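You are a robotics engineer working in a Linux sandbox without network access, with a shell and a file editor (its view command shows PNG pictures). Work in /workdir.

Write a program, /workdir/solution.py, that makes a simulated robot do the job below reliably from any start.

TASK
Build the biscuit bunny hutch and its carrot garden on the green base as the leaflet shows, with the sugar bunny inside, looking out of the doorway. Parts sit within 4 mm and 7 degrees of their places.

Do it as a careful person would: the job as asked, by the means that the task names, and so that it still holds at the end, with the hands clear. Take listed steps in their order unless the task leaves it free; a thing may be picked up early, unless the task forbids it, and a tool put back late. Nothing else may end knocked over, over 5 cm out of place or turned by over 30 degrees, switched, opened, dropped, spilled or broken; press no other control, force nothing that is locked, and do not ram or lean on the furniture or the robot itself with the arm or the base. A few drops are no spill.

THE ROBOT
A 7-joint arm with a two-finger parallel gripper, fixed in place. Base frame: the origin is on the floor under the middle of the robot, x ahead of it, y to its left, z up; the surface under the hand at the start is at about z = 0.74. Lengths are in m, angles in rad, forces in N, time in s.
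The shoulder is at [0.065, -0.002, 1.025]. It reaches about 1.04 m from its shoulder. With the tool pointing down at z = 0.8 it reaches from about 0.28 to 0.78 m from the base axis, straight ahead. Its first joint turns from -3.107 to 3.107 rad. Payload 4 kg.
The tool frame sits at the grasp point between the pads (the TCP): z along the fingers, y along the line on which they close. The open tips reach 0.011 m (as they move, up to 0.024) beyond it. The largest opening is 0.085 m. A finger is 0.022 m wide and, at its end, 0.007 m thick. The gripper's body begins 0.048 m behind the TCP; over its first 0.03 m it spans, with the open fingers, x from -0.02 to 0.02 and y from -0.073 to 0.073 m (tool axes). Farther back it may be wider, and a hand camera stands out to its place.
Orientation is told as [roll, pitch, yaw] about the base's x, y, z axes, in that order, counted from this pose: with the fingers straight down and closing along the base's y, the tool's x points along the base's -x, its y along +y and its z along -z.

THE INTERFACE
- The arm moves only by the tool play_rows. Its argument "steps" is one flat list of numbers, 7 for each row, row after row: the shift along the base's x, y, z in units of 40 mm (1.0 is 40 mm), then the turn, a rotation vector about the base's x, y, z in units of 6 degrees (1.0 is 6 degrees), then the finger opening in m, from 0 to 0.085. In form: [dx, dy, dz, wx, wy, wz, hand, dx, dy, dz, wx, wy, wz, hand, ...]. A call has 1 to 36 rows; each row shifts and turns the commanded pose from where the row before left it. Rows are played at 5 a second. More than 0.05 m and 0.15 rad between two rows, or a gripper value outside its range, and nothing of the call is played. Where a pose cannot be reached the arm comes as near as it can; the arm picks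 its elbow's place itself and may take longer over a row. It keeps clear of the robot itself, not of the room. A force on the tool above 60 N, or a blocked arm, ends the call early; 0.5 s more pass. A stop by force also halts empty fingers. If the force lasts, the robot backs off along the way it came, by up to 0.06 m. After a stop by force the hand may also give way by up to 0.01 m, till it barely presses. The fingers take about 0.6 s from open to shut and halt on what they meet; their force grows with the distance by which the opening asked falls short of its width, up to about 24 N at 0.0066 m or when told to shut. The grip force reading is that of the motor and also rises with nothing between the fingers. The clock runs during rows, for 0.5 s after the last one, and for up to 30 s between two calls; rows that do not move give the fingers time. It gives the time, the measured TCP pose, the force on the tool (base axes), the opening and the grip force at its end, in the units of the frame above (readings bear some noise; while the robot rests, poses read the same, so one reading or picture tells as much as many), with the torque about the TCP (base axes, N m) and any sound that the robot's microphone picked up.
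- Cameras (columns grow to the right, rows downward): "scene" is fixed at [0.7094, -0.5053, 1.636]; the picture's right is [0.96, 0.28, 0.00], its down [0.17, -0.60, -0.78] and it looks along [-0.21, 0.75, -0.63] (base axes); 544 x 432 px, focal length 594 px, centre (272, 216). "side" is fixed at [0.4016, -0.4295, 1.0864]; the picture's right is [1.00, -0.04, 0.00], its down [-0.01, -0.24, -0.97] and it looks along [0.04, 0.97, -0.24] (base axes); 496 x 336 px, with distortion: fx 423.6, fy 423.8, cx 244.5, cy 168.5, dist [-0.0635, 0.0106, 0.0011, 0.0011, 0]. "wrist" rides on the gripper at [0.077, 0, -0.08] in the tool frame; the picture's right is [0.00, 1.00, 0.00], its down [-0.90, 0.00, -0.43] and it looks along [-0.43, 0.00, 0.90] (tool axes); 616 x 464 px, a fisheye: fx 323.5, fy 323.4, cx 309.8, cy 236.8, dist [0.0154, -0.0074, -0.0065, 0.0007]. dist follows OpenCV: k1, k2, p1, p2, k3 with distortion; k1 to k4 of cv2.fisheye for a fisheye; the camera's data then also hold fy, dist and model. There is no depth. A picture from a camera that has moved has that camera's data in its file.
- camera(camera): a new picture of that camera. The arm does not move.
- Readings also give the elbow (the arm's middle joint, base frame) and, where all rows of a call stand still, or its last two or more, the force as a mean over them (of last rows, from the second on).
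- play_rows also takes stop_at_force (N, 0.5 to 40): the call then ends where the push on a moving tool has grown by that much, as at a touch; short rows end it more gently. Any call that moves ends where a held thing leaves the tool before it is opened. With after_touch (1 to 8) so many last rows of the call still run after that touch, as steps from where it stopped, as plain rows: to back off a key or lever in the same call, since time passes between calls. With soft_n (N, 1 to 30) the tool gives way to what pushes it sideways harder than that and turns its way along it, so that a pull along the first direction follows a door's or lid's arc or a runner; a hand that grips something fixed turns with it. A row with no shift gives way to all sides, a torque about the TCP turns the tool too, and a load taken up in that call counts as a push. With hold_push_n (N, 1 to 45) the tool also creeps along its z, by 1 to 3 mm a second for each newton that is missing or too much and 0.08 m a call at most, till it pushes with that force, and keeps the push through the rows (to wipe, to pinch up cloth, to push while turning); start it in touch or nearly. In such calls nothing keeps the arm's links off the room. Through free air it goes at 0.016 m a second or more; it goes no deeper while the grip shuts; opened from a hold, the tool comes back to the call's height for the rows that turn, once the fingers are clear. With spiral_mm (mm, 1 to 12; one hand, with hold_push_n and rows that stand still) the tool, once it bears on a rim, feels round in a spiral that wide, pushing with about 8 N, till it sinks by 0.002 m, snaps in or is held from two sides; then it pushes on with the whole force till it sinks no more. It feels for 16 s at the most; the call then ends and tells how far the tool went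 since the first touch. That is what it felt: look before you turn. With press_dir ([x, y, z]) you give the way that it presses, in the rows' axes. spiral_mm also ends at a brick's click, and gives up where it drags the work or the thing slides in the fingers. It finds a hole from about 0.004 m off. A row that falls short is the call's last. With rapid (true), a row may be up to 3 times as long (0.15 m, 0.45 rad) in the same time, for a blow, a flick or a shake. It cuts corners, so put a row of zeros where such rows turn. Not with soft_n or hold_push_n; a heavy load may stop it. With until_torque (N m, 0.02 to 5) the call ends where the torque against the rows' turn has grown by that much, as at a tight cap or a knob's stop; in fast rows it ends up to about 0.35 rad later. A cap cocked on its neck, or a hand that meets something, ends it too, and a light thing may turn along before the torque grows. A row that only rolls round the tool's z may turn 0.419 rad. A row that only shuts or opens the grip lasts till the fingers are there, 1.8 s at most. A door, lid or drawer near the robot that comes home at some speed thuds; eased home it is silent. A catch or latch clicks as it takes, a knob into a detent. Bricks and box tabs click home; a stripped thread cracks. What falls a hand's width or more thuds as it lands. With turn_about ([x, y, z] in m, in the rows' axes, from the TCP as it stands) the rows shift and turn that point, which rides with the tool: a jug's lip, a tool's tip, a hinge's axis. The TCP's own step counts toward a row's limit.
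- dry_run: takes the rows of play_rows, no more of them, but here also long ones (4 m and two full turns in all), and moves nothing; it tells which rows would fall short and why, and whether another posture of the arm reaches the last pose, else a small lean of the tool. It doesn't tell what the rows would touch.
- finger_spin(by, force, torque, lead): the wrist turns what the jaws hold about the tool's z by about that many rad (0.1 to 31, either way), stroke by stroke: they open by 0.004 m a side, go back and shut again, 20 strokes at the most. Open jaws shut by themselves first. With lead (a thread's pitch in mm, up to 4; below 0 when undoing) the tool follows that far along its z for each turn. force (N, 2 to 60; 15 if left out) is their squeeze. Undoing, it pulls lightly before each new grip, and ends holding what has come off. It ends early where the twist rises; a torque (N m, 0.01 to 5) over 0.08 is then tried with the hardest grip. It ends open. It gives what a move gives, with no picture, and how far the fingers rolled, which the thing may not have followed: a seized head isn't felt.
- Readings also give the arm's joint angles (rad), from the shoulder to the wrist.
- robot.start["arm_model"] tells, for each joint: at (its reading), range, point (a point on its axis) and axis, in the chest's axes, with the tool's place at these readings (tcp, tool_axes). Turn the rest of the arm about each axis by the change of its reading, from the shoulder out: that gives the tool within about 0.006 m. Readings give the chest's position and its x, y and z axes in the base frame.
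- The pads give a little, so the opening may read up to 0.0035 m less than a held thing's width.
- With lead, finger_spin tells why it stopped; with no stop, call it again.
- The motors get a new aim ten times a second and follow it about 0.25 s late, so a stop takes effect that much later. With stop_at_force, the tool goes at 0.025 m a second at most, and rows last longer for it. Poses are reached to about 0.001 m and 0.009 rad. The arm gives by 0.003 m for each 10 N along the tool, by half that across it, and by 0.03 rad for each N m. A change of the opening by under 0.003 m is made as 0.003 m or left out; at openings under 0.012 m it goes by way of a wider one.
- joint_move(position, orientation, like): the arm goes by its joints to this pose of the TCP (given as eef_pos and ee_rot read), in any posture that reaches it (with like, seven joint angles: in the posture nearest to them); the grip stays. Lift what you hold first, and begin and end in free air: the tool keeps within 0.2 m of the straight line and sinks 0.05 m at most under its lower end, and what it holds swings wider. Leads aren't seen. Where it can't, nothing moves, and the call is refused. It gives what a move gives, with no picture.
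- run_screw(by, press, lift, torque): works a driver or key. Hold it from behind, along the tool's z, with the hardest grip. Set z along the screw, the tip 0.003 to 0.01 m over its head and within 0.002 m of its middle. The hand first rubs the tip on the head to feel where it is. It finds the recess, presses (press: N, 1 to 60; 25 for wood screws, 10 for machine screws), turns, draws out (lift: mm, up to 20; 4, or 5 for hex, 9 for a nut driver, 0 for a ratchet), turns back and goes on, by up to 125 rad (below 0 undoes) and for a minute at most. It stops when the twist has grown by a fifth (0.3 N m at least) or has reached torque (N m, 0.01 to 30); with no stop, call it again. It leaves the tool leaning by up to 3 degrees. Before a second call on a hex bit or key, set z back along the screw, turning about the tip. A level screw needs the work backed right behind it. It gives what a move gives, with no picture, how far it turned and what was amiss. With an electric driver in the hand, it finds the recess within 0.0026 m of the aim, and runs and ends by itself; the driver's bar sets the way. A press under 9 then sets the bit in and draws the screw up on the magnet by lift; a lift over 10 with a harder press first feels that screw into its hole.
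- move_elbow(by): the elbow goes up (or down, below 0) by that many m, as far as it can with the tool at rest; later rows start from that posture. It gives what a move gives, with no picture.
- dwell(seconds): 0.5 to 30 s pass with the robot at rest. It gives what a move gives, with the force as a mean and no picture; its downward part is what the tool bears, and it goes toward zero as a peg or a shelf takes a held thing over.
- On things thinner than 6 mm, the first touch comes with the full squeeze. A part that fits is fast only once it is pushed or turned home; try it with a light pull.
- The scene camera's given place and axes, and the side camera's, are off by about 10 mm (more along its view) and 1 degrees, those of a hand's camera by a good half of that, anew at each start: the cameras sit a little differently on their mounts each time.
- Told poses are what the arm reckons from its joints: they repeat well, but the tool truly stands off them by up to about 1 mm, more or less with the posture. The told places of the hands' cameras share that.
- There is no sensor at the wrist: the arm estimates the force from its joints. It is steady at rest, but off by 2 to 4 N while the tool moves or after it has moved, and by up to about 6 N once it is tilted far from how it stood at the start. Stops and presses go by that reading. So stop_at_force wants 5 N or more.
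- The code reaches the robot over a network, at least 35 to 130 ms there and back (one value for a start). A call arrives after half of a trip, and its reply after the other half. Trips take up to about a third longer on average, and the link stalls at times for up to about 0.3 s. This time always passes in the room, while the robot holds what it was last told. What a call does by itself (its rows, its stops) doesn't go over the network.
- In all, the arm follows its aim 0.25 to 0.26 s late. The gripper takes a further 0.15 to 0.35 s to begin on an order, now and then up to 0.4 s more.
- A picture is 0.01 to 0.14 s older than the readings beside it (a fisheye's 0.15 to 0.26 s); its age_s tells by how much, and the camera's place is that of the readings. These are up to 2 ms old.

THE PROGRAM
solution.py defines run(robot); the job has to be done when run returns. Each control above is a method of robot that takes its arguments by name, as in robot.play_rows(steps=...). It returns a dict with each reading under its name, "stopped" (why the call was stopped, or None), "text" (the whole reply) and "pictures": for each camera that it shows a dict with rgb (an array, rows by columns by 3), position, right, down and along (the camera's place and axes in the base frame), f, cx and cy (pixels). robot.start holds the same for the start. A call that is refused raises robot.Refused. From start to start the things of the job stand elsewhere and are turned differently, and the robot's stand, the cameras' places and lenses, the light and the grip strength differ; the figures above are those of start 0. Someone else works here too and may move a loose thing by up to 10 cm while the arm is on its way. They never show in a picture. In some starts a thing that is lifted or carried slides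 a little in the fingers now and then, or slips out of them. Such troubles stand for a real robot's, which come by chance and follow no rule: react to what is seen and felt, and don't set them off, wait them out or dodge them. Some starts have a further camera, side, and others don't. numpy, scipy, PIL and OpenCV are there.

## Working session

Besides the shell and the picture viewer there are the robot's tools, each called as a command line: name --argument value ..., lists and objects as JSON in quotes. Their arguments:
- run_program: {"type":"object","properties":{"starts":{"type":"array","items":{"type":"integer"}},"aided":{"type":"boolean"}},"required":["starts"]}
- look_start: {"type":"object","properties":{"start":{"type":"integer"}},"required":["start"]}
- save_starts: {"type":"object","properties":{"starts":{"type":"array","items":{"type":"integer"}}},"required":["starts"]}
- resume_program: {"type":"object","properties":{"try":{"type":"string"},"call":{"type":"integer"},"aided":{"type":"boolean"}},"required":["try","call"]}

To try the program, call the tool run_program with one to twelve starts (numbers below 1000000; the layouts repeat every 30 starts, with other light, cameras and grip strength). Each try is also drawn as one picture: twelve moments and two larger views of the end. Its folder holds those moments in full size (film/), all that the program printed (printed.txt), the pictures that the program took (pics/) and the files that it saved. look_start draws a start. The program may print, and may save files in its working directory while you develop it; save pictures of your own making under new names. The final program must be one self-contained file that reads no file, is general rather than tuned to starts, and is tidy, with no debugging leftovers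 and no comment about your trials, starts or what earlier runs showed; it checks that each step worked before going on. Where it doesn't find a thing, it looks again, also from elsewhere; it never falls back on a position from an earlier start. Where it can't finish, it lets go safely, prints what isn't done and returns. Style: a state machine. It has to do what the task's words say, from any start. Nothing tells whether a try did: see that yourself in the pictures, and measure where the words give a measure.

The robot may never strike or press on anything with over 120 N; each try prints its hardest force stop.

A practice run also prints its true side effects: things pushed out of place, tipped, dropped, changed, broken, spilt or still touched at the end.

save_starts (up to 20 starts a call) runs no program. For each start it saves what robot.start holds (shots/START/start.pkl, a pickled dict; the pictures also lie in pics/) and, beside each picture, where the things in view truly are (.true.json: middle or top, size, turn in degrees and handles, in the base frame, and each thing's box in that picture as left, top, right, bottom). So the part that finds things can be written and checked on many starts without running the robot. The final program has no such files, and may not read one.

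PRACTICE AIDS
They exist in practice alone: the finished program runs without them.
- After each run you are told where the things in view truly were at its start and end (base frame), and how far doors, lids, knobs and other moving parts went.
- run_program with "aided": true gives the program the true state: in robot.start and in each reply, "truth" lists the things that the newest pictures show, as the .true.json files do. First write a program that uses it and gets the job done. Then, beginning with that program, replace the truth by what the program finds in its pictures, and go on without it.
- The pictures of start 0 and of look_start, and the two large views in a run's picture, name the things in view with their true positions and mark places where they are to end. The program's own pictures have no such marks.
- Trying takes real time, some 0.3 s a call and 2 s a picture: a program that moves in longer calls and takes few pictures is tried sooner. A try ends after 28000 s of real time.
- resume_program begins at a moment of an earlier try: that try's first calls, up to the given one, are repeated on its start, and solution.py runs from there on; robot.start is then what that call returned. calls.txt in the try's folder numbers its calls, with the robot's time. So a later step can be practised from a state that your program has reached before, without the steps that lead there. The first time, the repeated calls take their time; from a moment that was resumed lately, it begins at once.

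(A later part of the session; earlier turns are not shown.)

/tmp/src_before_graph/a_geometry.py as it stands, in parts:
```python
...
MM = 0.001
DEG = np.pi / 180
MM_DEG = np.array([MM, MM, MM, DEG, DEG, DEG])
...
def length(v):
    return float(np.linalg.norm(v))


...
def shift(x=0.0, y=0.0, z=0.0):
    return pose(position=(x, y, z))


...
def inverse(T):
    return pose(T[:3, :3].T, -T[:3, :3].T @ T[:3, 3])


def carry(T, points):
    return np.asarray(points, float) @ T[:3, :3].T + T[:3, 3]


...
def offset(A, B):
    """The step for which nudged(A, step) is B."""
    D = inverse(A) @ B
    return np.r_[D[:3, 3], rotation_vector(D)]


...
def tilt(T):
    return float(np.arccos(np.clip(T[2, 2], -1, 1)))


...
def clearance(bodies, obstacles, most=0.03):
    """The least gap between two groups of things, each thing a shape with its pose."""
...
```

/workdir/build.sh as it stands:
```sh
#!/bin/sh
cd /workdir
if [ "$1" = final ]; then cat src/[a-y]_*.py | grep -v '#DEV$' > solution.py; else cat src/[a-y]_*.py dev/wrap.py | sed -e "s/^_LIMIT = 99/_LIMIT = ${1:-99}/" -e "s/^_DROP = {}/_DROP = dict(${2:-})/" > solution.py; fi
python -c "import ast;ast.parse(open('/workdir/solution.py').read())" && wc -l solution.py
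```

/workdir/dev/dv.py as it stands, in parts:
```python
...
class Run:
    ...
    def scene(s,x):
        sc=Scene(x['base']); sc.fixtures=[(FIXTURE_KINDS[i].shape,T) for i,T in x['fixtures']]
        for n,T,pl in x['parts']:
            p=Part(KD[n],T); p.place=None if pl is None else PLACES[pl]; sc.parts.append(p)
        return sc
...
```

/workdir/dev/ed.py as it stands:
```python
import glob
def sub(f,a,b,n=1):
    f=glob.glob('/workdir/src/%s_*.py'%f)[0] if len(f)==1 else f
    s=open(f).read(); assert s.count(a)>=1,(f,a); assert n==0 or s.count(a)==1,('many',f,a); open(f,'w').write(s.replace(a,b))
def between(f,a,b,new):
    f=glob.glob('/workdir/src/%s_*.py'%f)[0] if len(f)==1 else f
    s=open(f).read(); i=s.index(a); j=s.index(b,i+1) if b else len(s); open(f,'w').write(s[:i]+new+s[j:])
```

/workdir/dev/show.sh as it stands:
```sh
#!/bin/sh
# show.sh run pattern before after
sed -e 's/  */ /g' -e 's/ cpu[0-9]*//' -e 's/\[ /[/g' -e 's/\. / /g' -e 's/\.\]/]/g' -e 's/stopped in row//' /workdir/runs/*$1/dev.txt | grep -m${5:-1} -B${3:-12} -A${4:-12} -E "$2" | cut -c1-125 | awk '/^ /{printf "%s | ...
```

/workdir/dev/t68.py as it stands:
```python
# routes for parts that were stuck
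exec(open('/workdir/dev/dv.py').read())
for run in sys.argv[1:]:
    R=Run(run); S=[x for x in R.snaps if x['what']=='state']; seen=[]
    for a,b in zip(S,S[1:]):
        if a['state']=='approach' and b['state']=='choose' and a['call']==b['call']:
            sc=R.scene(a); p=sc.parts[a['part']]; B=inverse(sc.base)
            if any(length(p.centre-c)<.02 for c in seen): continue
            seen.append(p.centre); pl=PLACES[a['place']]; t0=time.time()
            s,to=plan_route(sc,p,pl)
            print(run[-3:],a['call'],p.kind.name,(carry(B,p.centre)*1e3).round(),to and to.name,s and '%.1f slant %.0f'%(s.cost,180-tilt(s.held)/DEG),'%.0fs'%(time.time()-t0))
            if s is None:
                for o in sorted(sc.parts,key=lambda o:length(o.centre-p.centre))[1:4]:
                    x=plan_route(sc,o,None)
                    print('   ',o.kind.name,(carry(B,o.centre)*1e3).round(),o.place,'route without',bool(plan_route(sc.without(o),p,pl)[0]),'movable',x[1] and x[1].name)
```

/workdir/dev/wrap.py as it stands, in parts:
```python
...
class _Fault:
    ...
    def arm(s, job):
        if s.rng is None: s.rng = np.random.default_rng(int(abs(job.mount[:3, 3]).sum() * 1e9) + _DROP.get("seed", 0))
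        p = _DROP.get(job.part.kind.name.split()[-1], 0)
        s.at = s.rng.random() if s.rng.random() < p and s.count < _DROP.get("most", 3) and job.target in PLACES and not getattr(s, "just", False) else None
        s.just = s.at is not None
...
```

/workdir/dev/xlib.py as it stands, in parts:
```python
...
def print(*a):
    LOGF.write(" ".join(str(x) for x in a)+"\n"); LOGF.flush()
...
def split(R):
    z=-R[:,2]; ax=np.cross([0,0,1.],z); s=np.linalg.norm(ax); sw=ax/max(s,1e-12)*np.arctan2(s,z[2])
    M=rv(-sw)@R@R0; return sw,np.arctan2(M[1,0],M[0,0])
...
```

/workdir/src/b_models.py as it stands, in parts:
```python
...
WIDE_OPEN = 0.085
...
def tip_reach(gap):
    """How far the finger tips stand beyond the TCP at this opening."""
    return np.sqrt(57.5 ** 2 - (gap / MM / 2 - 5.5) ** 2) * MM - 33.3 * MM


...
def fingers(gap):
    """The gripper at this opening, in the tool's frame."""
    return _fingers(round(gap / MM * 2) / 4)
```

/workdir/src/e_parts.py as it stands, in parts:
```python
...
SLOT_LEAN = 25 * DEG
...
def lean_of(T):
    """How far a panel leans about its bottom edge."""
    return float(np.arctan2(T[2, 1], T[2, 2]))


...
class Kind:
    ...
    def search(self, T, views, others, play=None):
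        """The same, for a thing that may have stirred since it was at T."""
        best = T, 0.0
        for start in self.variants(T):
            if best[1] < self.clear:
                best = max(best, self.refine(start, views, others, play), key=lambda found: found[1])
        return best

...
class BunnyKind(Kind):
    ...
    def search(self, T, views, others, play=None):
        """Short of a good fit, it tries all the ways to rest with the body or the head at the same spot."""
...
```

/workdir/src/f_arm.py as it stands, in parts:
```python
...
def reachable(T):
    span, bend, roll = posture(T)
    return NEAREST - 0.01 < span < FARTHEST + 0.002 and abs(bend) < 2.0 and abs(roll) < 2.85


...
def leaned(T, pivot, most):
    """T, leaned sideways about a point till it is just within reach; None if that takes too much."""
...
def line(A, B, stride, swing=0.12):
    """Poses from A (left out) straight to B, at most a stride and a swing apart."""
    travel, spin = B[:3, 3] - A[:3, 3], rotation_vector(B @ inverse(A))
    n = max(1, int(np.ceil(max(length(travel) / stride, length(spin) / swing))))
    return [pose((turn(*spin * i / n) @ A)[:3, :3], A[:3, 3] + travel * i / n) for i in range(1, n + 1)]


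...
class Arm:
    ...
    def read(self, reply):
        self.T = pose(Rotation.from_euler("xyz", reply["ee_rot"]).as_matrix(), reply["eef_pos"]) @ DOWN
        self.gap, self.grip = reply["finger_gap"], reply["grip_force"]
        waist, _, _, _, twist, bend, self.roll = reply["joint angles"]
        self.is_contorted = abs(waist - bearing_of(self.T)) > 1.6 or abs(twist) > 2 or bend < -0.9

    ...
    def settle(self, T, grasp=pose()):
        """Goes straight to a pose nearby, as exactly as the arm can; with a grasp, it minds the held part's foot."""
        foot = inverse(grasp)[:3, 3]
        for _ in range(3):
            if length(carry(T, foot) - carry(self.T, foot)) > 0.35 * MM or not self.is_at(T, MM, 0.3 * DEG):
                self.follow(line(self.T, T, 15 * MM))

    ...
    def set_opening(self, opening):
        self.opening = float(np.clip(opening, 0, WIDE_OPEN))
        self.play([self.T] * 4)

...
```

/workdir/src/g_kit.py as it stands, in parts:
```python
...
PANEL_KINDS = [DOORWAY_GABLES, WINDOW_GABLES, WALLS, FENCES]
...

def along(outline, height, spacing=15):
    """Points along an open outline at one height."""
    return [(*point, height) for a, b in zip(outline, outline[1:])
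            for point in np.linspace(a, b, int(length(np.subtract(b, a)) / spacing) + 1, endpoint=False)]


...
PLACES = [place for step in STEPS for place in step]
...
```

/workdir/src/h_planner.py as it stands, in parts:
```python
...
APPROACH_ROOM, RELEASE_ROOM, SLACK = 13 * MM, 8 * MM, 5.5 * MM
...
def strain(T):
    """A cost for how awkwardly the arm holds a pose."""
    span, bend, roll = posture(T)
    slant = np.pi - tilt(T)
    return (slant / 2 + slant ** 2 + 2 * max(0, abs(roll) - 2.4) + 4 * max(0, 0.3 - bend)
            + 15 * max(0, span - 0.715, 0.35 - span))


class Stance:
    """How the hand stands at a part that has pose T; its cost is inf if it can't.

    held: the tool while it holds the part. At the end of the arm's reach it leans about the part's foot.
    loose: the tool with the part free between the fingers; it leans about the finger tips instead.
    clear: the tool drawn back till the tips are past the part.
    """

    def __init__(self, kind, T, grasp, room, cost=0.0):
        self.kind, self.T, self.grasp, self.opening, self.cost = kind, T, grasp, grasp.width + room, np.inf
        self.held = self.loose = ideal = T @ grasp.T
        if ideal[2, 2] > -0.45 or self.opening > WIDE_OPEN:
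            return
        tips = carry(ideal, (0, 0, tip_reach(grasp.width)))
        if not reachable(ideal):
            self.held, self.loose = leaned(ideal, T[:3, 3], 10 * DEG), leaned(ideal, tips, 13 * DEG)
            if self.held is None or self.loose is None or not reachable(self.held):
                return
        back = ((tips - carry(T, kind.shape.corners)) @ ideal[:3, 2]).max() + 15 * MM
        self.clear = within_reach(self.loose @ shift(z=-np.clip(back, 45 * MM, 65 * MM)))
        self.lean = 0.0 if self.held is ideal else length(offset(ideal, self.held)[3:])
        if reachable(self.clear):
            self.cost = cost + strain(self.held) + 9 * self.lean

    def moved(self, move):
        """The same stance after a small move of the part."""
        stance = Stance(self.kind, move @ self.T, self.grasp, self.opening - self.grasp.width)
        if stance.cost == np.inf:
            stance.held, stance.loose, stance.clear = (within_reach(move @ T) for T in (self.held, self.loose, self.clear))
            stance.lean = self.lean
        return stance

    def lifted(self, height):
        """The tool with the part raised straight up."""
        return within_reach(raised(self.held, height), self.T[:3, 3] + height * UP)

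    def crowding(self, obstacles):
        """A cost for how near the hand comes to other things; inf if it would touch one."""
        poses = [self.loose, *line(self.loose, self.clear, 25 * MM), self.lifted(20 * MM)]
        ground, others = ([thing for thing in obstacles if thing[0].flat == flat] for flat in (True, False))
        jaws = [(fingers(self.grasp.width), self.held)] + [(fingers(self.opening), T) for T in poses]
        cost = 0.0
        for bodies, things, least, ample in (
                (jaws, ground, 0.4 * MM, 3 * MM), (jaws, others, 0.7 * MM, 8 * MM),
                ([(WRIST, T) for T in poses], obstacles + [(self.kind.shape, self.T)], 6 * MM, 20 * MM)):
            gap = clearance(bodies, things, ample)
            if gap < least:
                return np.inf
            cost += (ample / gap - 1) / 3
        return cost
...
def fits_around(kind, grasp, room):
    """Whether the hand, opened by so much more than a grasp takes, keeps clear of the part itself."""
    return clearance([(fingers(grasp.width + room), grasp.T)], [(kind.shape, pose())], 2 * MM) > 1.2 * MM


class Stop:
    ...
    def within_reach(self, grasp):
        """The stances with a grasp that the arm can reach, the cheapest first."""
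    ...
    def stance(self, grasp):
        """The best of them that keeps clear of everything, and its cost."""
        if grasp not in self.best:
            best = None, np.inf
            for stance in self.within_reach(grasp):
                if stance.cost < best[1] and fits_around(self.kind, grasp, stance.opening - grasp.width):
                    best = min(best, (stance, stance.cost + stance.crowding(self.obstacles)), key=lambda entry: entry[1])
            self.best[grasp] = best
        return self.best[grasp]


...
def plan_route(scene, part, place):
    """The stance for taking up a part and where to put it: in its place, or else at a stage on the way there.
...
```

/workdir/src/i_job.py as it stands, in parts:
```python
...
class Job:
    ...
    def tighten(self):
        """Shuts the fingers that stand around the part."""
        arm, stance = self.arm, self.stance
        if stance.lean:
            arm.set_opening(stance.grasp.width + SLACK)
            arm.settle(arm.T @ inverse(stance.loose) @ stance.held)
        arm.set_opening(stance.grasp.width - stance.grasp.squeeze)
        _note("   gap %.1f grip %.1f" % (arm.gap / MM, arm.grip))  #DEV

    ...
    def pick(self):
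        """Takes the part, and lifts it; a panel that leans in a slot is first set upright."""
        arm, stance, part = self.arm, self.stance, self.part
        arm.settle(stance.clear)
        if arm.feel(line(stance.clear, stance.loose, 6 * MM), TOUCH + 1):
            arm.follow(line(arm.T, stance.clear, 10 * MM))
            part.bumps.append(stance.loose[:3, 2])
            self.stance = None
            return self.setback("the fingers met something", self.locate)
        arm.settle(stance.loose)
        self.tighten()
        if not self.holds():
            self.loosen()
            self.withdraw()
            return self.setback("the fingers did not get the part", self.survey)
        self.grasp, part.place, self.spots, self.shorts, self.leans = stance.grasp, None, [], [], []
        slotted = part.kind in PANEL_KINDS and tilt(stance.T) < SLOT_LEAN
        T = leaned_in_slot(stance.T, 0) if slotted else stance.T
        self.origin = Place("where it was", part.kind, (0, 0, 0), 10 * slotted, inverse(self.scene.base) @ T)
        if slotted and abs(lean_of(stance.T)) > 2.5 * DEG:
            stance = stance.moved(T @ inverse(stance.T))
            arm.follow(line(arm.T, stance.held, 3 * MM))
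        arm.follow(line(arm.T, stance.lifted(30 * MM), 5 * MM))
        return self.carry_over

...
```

View /workdir/view/a.png

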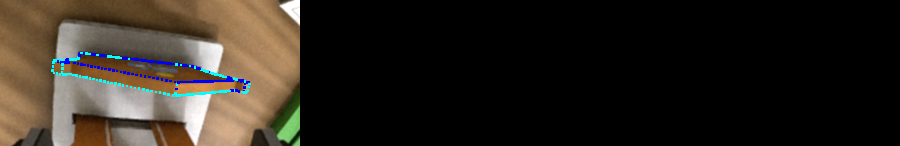

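```bash
cd /workdir && export OMP_NUM_THREADS=1 && cat > /tmp/e.py <<'E'
exec(open('/workdir/dev/ed.py').read())
between('h','class Stance:','    def lifted(','''class Stance:
    """How the hand stands at a part that has pose T; its cost is inf if it can't.

    held: the tool while it holds the part. At the end of the arm's reach it leans about the part's foot.
    loose: the tool with the part free between the fingers; it leans about the finger tips instead.
    clear: the tool drawn back till the tips are past the part.
    leeway: how much wider the fingers stand around a panel that leans away from them in its slot.
    """

    def __init__(self, kind, T, grasp, room, cost=0.0):
        self.kind, self.T, self.grasp, self.room, self.cost = kind, T, grasp, room, np.inf
        self.held = self.loose = ideal = T @ grasp.T
        self.lean = self.leeway = 0.0
        if ideal[2, 2] > -0.45 or self.opening > WIDE_OPEN:
            return
        tips = carry(ideal, (0, 0, tip_reach(grasp.width)))
        if not reachable(ideal):
            rocked = abs(lean_of(T)) if is_slotted(kind, T) else 0.0
            self.held = leaned(ideal, T[:3, 3], 10 * DEG + rocked)
            self.loose = leaned(ideal, tips, 13 * DEG + 1.4 * rocked)
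            if self.held is None or self.loose is None or not reachable(self.held):
                return
            self.lean, askew = (length(offset(ideal, tool)[3:]) for tool in (self.held, self.loose))
            self.leeway = 70 * MM * max(0.0, askew - 13 * DEG)
        back = ((tips - carry(T, kind.shape.corners)) @ ideal[:3, 2]).max() + 15 * MM
        self.clear = within_reach(self.loose @ shift(z=-np.clip(back, 45 * MM, 65 * MM)))
        if reachable(self.clear):
            self.cost = cost + strain(self.held) + 9 * self.lean

    @property
    def opening(self):
        return self.grasp.width + self.room + self.leeway

    def moved(self, move):
        """The same stance after a small move of the part."""
        stance = Stance(self.kind, move @ self.T, self.grasp, self.room)
        if stance.cost == np.inf:
            stance.held, stance.loose, stance.clear = (within_reach(move @ T) for T in (self.held, self.loose, self.clear))
            stance.lean, stance.leeway = self.lean, self.leeway
        return stance

''')
sub('h','fits_around(self.kind, grasp, stance.opening - grasp.width)','fits_around(self.kind, grasp, stance.room)')
sub('g','''def along(outline, height''','''def is_slotted(kind, T):
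    """Whether a part is a panel that stands as it does in a slot."""
    return kind in PANEL_KINDS and tilt(T) < SLOT_LEAN


def along(outline, height''')
sub('i','slotted = part.kind in PANEL_KINDS and tilt(stance.T) < SLOT_LEAN','slotted = is_slotted(part.kind, stance.T)')
sub('i','''            arm.set_opening(stance.grasp.width + SLACK)
            arm.settle(arm.T @ inverse(stance.loose) @ stance.held)''','''            arm.set_opening(stance.grasp.width + SLACK + stance.leeway)
            arm.settle(arm.T @ inverse(stance.loose) @ stance.held)''')
E
python /tmp/e.py; python dev/t68.py 023_start256; python - <<'E'
exec(open('/workdir/dev/dv.py').read())
R=Run('023_start256')
a=[x for x in R.snaps if x['what']=='state' and x['state']=='approach' and x['call']==121][0]
sc=R.scene(a); p=sc.parts[a['part']]; s,to=plan_route(sc,p,PLACES[1]); print(s.lean/DEG,s.leeway,s.opening,offset(s.held,s.loose)/MM_DEG)
print([round(1e3*clearance([(fingers(s.opening),T)],[p.thing],.02),1) for T in line(s.clear,s.loose,.006)], 1e3*clearance([(fingers(s.grasp.width+SLACK+s.leeway),s.loose)],[p.thing],.02))
E
grep -n "^80\b\|^81\b\|^ *8[01] " runs/023_start256/calls.txt | cut -c1-160; ./build.sh 3
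```

```text
256 121 window gable [-292.  -15.   52.] the window gable 3.0 slant 5 0s
17.729824300354156 0.010653060673518658 0.03015306067351866 [-0.02 19.64  3.38 -3.99 -0.   -0.02]
[np.float64(15.8), np.float64(10.2), np.float64(5.7), np.float64(2.8), np.float64(3.0), np.float64(3.0), np.float64(3.0), np.float64(3.0)] -0.7885306155924927
80:80 147.8 s play_rows
81:81 150.2 s play_rows
2470 solution.py
```

resume_program --try "023_start256" --call 81 --aided true

```text
start 256: the program ran to its end; ended at 317 s after 95 calls; force stops 0; side effects: none; picture: runs/024_start256/film.png
truly, at the start (base frame, m): garden base middle [0.542, 0.514, 0.748], turned -46.0 degrees; window gable middle [0.327, 0.704, 0.792], turned -22.0 degrees; doorway gable middle [0.308, 0.658, 0.792], turned -22.0 degrees; biscuit wall middle [0.289, 0.612, 0.774], turned -22.0 degrees; biscuit wall middle [0.27, 0.565, 0.774], turned -22.0 degrees; sugar fence middle [0.717, 0.378, 0.763], turned -45.0 degrees; sugar fence middle [0.69, 0.351, 0.763], turned -45.0 degrees; sugar fence middle [0.663, 0.324, 0.763], turned -45.0 degrees; marzipan carrot middle [0.561, 0.201, 0.763], turned 159.0 degrees; marzipan carrot middle [0.732, 0.158, 0.763], turned -81.0 degrees; marzipan carrot middle [0.802, 0.371, 0.763], turned 39.0 degrees; marzipan carrot middle [0.77, 0.273, 0.763], turned -78.0 degrees; biscuit roof middle [0.363, 0.489, 0.757], turned -44.0 degrees; biscuit roof middle [0.424, 0.43, 0.757], turned -44.0 degrees; wafer roll middle [0.346, 0.397, 0.746], turned -131.0 degrees; sugar bunny middle [0.46, 0.279, 0.765], turned -178.0 degrees
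truly, at the end (base frame, m): garden base middle [0.542, 0.514, 0.748], turned -46.0 degrees; window gable middle [0.529, 0.582, 0.792], turned -46.0 degrees; doorway gable middle [0.308, 0.658, 0.792], turned -22.0 degrees; biscuit wall middle [0.289, 0.611, 0.774], turned -22.0 degrees; biscuit wall middle [0.473, 0.585, 0.774], turned -136.0 degrees; sugar fence middle [0.717, 0.378, 0.763], turned -45.0 degrees; sugar fence middle [0.69, 0.351, 0.763], turned -45.0 degrees; sugar fence middle [0.663, 0.324, 0.763], turned -45.0 degrees; marzipan carrot middle [0.561, 0.201, 0.763], turned 159.0 degrees; marzipan carrot middle [0.732, 0.158, 0.763], turned -81.0 degrees; marzipan carrot middle [0.802, 0.371, 0.763], turned 39.0 degrees; marzipan carrot middle [0.77, 0.273, 0.763], turned -78.0 degrees; biscuit roof middle [0.363, 0.489, 0.757], turned -44.0 degrees; biscuit roof middle [0.424, 0.43, 0.757], turned -44.0 degrees; wafer roll middle [0.346, 0.397, 0.746], turned -131.0 degrees; sugar bunny middle [0.498, 0.554, 0.775], turned -45.0 degrees
```

```bash
cd /workdir && export OMP_NUM_THREADS=1 && dev/show.sh 024_start256 "locate window" 1 10 | cut -c1-420; echo; dev/show.sh 023_start250 "gable is off its place" 9 16 | cut -c1-380; dev/show.sh 023_start262 "does not go in" 14 14 | cut -c1-300
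```

```text
choose [37] t230:
locate window gable [37] t230: fit gable 0.50 0.50 [0.2 0.9 -0.6 0.4 -0.8 0.2] err [0 0 0] y-0 t12/12  |
approach [39] t235: plan 2.9+0.9 to the window gable slant 5/4 lean 17.2/4.1 open 29 roll 1.6/1.4 | fit gable 0.47 0.43 [-0.4 0.1 0.1 0.1 0.4 0 ] err [0 0 0] y-0 t12/12  |
pick [42] t241: gap 5.5 grip 21.1 |
carry_over [55] t258: held err [1 0 0] y-0 t5/5 | base 0.69 1449 [0.5 -0.1 0.1 0 0 -0.1] |
put [57] t261:


release [79] t158: fit gable 0.42 0.42 [-0.4 -0.1 0.6 -1.2 1.1 -0.2] err [1 1 -2] y0 t2/2  |
check [83] t163: fit gable 0.50 0.50 [1 0.6 0.3 10.2 -1.1 0.4] err [-1 0 -2] y0 t9/10  | off the window gable [0.6 -6.9 0.2 9 ] |
inspect [84] t163: base 0.60 6051 [-0.1 -0.2 0.1 0 0 -0.1] | examine 0.04 0.44 [0.9 2 1.3 10.4 -0.3 -0.2] err [-1 0 -2] y-0 t10/10 | off the window gable [0.7 -6.5 0.5 10.4] | SETBACK the window gable is off its place |
choose [91] t180:
locate window gable [91] t180: fit gable 0.48 0.48 [0.1 -1.2 -0.7 -0.1 0.1 0.3] err [-1 -1 -3] y0 t10/10  | off the window gable [0.9 -7.5 -0.4 10.3] |
approach [93] t184: plan 0.1+0.0 to the window gable slant 10/0 lean 0.0/0.0 open 20 roll 1.3/1.3 | fit gable 0.51 0.59 [-0.2 -0.4 1.3 -1.4 0.4 -0.3] err [-1 -1 -2] y0 t9/10  |
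pick [96] t191: gap 6.0 grip 37.5 |
carry_over [106] t205: held err [-1 0 -1] y0 t0/1 | base 0.69 1391 [0.5 -0.4 -0.1 0 0 0.1] |
put [108] t206: put False [-0.2 -0.1 1.4] |
release [112] t211: fit gable 0.54 0.54 [-1.5 -0.2 0.8 -0.5 0.7 -0.4] err [-1 0 -2] y-0 t1/0  |
 stop  8: the force on the tool changed by as much a | put True [-0.6 0.3 15.7] |
put [76] t156: stop  5: the force on the tool changed by as much a | put True [0.8 0.6 25.6] |
put [81] t162: stop  10: the force on the tool changed by as much  | put True [-2.7 0.3 23.6] |
put [85] t168: stop  9: the force on the tool changed by as much a | put True [0.8 1.4 21.7] |
put [90] t175: stop  8: the force on the tool changed by as much a | put True [-0.8 -0.2 20.2] | SETBACK the part does not go in |
carry_over [95] t181: held err [-4 3 13] y-0 t0/8 | base 0.69 1306 [0 0.1 0.1 0 0 0 ] |
put [97] t183: stop  6: the force on the tool changed by as much a | put True [-0.8 3.8 19.5] |
put [102] t189: stop  8: the force on the tool changed by as much a | put True [-0.9 0.6 19.1] |
put [107] t196: stop  9: the force on the tool changed by as much a | put True [2.1 0.2 19.1] |
put [112] t203: stop  9: the force on the tool changed by as much a |
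```

```bash
cd /workdir && export OMP_NUM_THREADS=1 && dev/show.sh 023_start262 "locate window" 0 62 | sed -e 's/stop  *[0-9]*: the force on the tool changed by as much a* *|//' | cut -c1-230; echo ------; dev/show.sh 023_start250 "does not go in" 22 16 | sed -e 's/stop  *[0-9]*: the force on the tool changed by as much a* *|//'| cut -c1-230
```

```text
locate window gable [59] t118: fit gable 0.47 0.47 [0.4 -0.2 0 0 0 -0.2] err [0 0 0] y-0 t0/0  |
approach [61] t121: plan 0.0+0.0 to the window gable slant 0/0 lean 0.0/0.0 open 20 roll -2.4/1.3 | fit gable 0.49 0.50 [-0.1 0.9 0.7 0 0 0.3] err [-1 0 1] y0 t0/0  |
pick [65] t134: gap 6.8 grip 11.8 |
carry_over [71] t143: held err [0 1 15] y-0 t0/0 | base 0.67 1357 [0.3 0.2 0.1 0 0 0 ] |
put [73] t151:  put True [-0.6 0.3 15.7] |
put [76] t156:  put True [0.8 0.6 25.6] |
put [81] t162:  put True [-2.7 0.3 23.6] |
put [85] t168:  put True [0.8 1.4 21.7] |
put [90] t175:  put True [-0.8 -0.2 20.2] | SETBACK the part does not go in |
carry_over [95] t181: held err [-4 3 13] y-0 t0/8 | base 0.69 1306 [0 0.1 0.1 0 0 0 ] |
put [97] t183:  put True [-0.8 3.8 19.5] |
put [102] t189:  put True [-0.9 0.6 19.1] |
put [107] t196:  put True [2.1 0.2 19.1] |
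put [112] t203:  put True [-1.9 1 18.6] |
put [115] t208:  put True [0.7 2.2 18.4] |
release [119] t213: fit gable 0.35 0.35 [0 -1.6 0.1 -1.6 -2.2 -0.7] err [-8 6 -7] y-1 t3/9  |
check [123] t218:
inspect [123] t218: base 0.60 6356 [-0.2 -0.4 0 0 0 -0.1] | examine 0.18 0.45 [15.9 0.5 8.2 0 -9.5 0 ] err [-1 0 1] y-0 t9/9 | off the window gable [8 0.5 7.6 9.5] | SETBACK the window gable is off its place |
choose [130] t234:
locate window gable [130] t234: fit gable 0.47 0.47 [0.2 -0.1 -0.4 0 0.1 0.1] err [-1 -1 1] y-0 t9/9  | off the window gable [8.4 0.3 7.2 9.4] |
approach [132] t239: plan 0.1+0.0 to the window gable slant 9/0 lean 0.0/0.0 open 20 roll 1.2/1.3 | fit gable 0.47 0.46 [0.2 0 0.6 -0.3 -0.2 0.1] err [-1 -1 1] y-0 t10/9  |
pick [135] t246: gap 6.4 grip 24.0 |
carry_over [144] t259: held err [0 0 0] y-0 t0/1 |
------
 plan 0.0+0.0 to the doorway gable slant 0/0 lean 0.0/0.0 open 20 roll 1.3/1.3 | fit gable 0.51 0.55 [-0.1 0.4 0.6 0 0 -0.1] err [-2 -1 -1] y0 t0/0  |
pick [289] t554: gap 5.6 grip 36.7 |
carry_over [297] t566: held err [-1 0 13] y1 t0/0 | base 0.56 764 [-0.8 1 0 0 0 -0.4] |
put [299] t569:  put True [-0.7 -0.2 15.2] |
put [303] t574:  put True [0.5 0 15.5] |
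put [308] t580:  put True [-0.5 1 15.5] |
put [313] t587:  put True [0.5 1.7 15.4] |
put [317] t592:  put True [0.7 -0.6 15.3] | SETBACK the part does not go in |
carry_over [322] t599: held err [-1 0 12] y0 t0/1 | base 0.52 826 [-0.1 0.2 0.1 0 0 0.2] |
put [324] t601:  put True [-0.4 4.7 27.2] |
put [329] t606:  put True [0.8 1.3 15.3] |
release [333] t612: fit gable 0.49 0.49 [-0.2 -1.1 0.3 -0.7 1.1 -0.2] err [-1 -1 -2] y0 t1/0  |
check [337] t618:
inspect [337] t618: base 0.63 4425 [0.1 -0.2 0 0 0 0 ] | examine 0.41 0.37 [0.4 0 0.9 0.1 0.3 -0.5] err [-1 0 -2] y-0 t0/0 | off the doorway gable [0.6 -0.1 0.9 0.5] |
```

```bash
cd /workdir && export OMP_NUM_THREADS=1 && cat > dev/t70.py <<'E'
# slides in the fingers, and the puts that followed
import glob,re
n={}
for f in sorted(glob.glob('/workdir/runs/019*/dev.txt')+glob.glob('/workdir/runs/02[0-9]*/dev.txt')):
    L=open(f).read().split('\n'); kind=None; cur=None
    for l in L:
        if l.startswith('locate'): kind=' '.join(l.split('[')[0].split()[1:])
        if l.startswith('pick'): cur=dict(kind=kind,held=None,puts=[])
        if cur is None: continue
        m=re.search(r'held err \[(.*)\] y(\S+) t(\d+)/(\d+)',l)
        if m and cur['held'] is None: cur['held']=([float(x) for x in m[1].split()],m[3],m[4])
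        m=re.search(r'put (True|False) \[(.*)\]',l)
        if m: cur['puts'].append(round(float(m[2].split()[2])))
        if l.startswith('release') or l.startswith('recover'):
            if cur['held']:
                n[kind]=n.get(kind,0)+1
                if cur['held'][0][2]>5 or len(cur['puts'])>1: print(f.split('/')[-2][-3:],kind[-7:],cur['held'][0],'t%s/%s'%cur['held'][1:],cur['puts'],l[:3])
            cur=None
print(n)
E
python dev/t70.py
```

```text
rt0 it wall [-1.0, -1.0, 0.0] t0/0 [10, 1] rel
136 it wall [0.0, -1.0, 0.0] t0/0 [11, 1] rel
rt2 it wall [1.0, 0.0, -1.0] t0/1 [10, 1] rel
rt2 it wall [2.0, 0.0, 0.0] t0/1 [12, 8] rel
rt2 r fence [-1.0, 0.0, 0.0] t0/1 [12, 12, 14, 2] rel
rt7 it wall [1.0, 0.0, 1.0] t0/1 [13, 11, 10, 1] rel
rt7 y gable [-1.0, 0.0, 1.0] t0/1 [11, 13, 1] rel
213 y gable [2.0, 0.0, 1.0] t0/1 [10, 1] rel
213 it roof [4.0, -2.0, 7.0] t32/31 [3] rel
213 er roll [6.0, 163.0, 115.0] t90/90 [0] rel
213 r fence [-2.0, 1.0, 2.0] t0/0 [13, 2] rel
213 r fence [-1.0, 0.0, 2.0] t1/0 [12, 2] rel
214 it wall [-1.0, -1.0, 1.0] t0/1 [11, 0] rel
221  carrot [0.0, 1.0, 1.0] t0/1 [20, 20, 14, 15, 15, 15, 19, 22, 16, 24, 24] rec
230 y gable [0.0, 1.0, 0.0] t0/1 [10, 12, 1] rel
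230 r fence [-1.0, 0.0, -1.0] t0/0 [9, 1] rel
234 w gable [1.0, 0.0, 1.0] t0/0 [11, 9, 10, 8] rel
235 r fence [0.0, 0.0, 0.0] t0/0 [12, 7] rel
238 r fence [0.0, 0.0, 0.0] t0/0 [9, 1] rel
238 r fence [1.0, 0.0, 1.0] t0/0 [11, 11, 11, 1] rel
239 it wall [2.0, 0.0, 6.0] t0/1 [7] rel
244 it wall [-1.0, -1.0, 1.0] t0/0 [10, 1] rel
244 it wall [-1.0, -1.0, 1.0] t0/1 [15, 5] rel
244 r fence [-1.0, 1.0, 1.0] t0/0 [12, 2] rel
245 it wall [0.0, -1.0, 1.0] t0/1 [10, 1] rel
245 it wall [-1.0, -1.0, 1.0] t0/0 [10, 2] rel
247 y gable [1.0, 0.0, 8.0] t0/0 [8] rel
248 r bunny [3.0, 6.0, 22.0] t0/29 [23, 10] rel
250 r fence [-1.0, -1.0, 0.0] t0/1 [12, 13, 2] rel
253 it wall [-2.0, 0.0, -1.0] t0/0 [10, 1] rel
253 r fence [-1.0, 0.0, 0.0] t0/1 [11, 1] rel
242 it wall [0.0, 0.0, -1.0] t0/1 [10, 0] rel
250 it wall [-2.0, -1.0, 2.0] t0/2 [14, 5] rel
250 y gable [-1.0, 0.0, 13.0] t0/0 [15, 16, 16, 15, 15, 27, 15] rel
255 it wall [-1.0, 0.0, 2.0] t0/0 [11, 2] rel
255 r fence [0.0, 1.0, 0.0] t0/0 [10, 0] rel
255 r fence [-1.0, 0.0, 2.0] t0/0 [12, 2] rel
259 it wall [-1.0, -1.0, 1.0] t1/1 [11, 2] rel
262 w gable [0.0, 1.0, 15.0] t0/0 [16, 26, 24, 22, 20, 20, 19, 19, 19, 18] rel
262 it wall [-1.0, 0.0, 0.0] t0/0 [9, 1] rel
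263 r fence [0.0, -1.0, 3.0] t0/0 [12, 12, 3] rel
{'sugar bunny': 57, 'window gable': 58, 'biscuit wall': 108, 'doorway gable': 47, 'biscuit roof': 92, 'wafer roll': 43, 'marzipan carrot': 157, 'sugar fence': 99}
```

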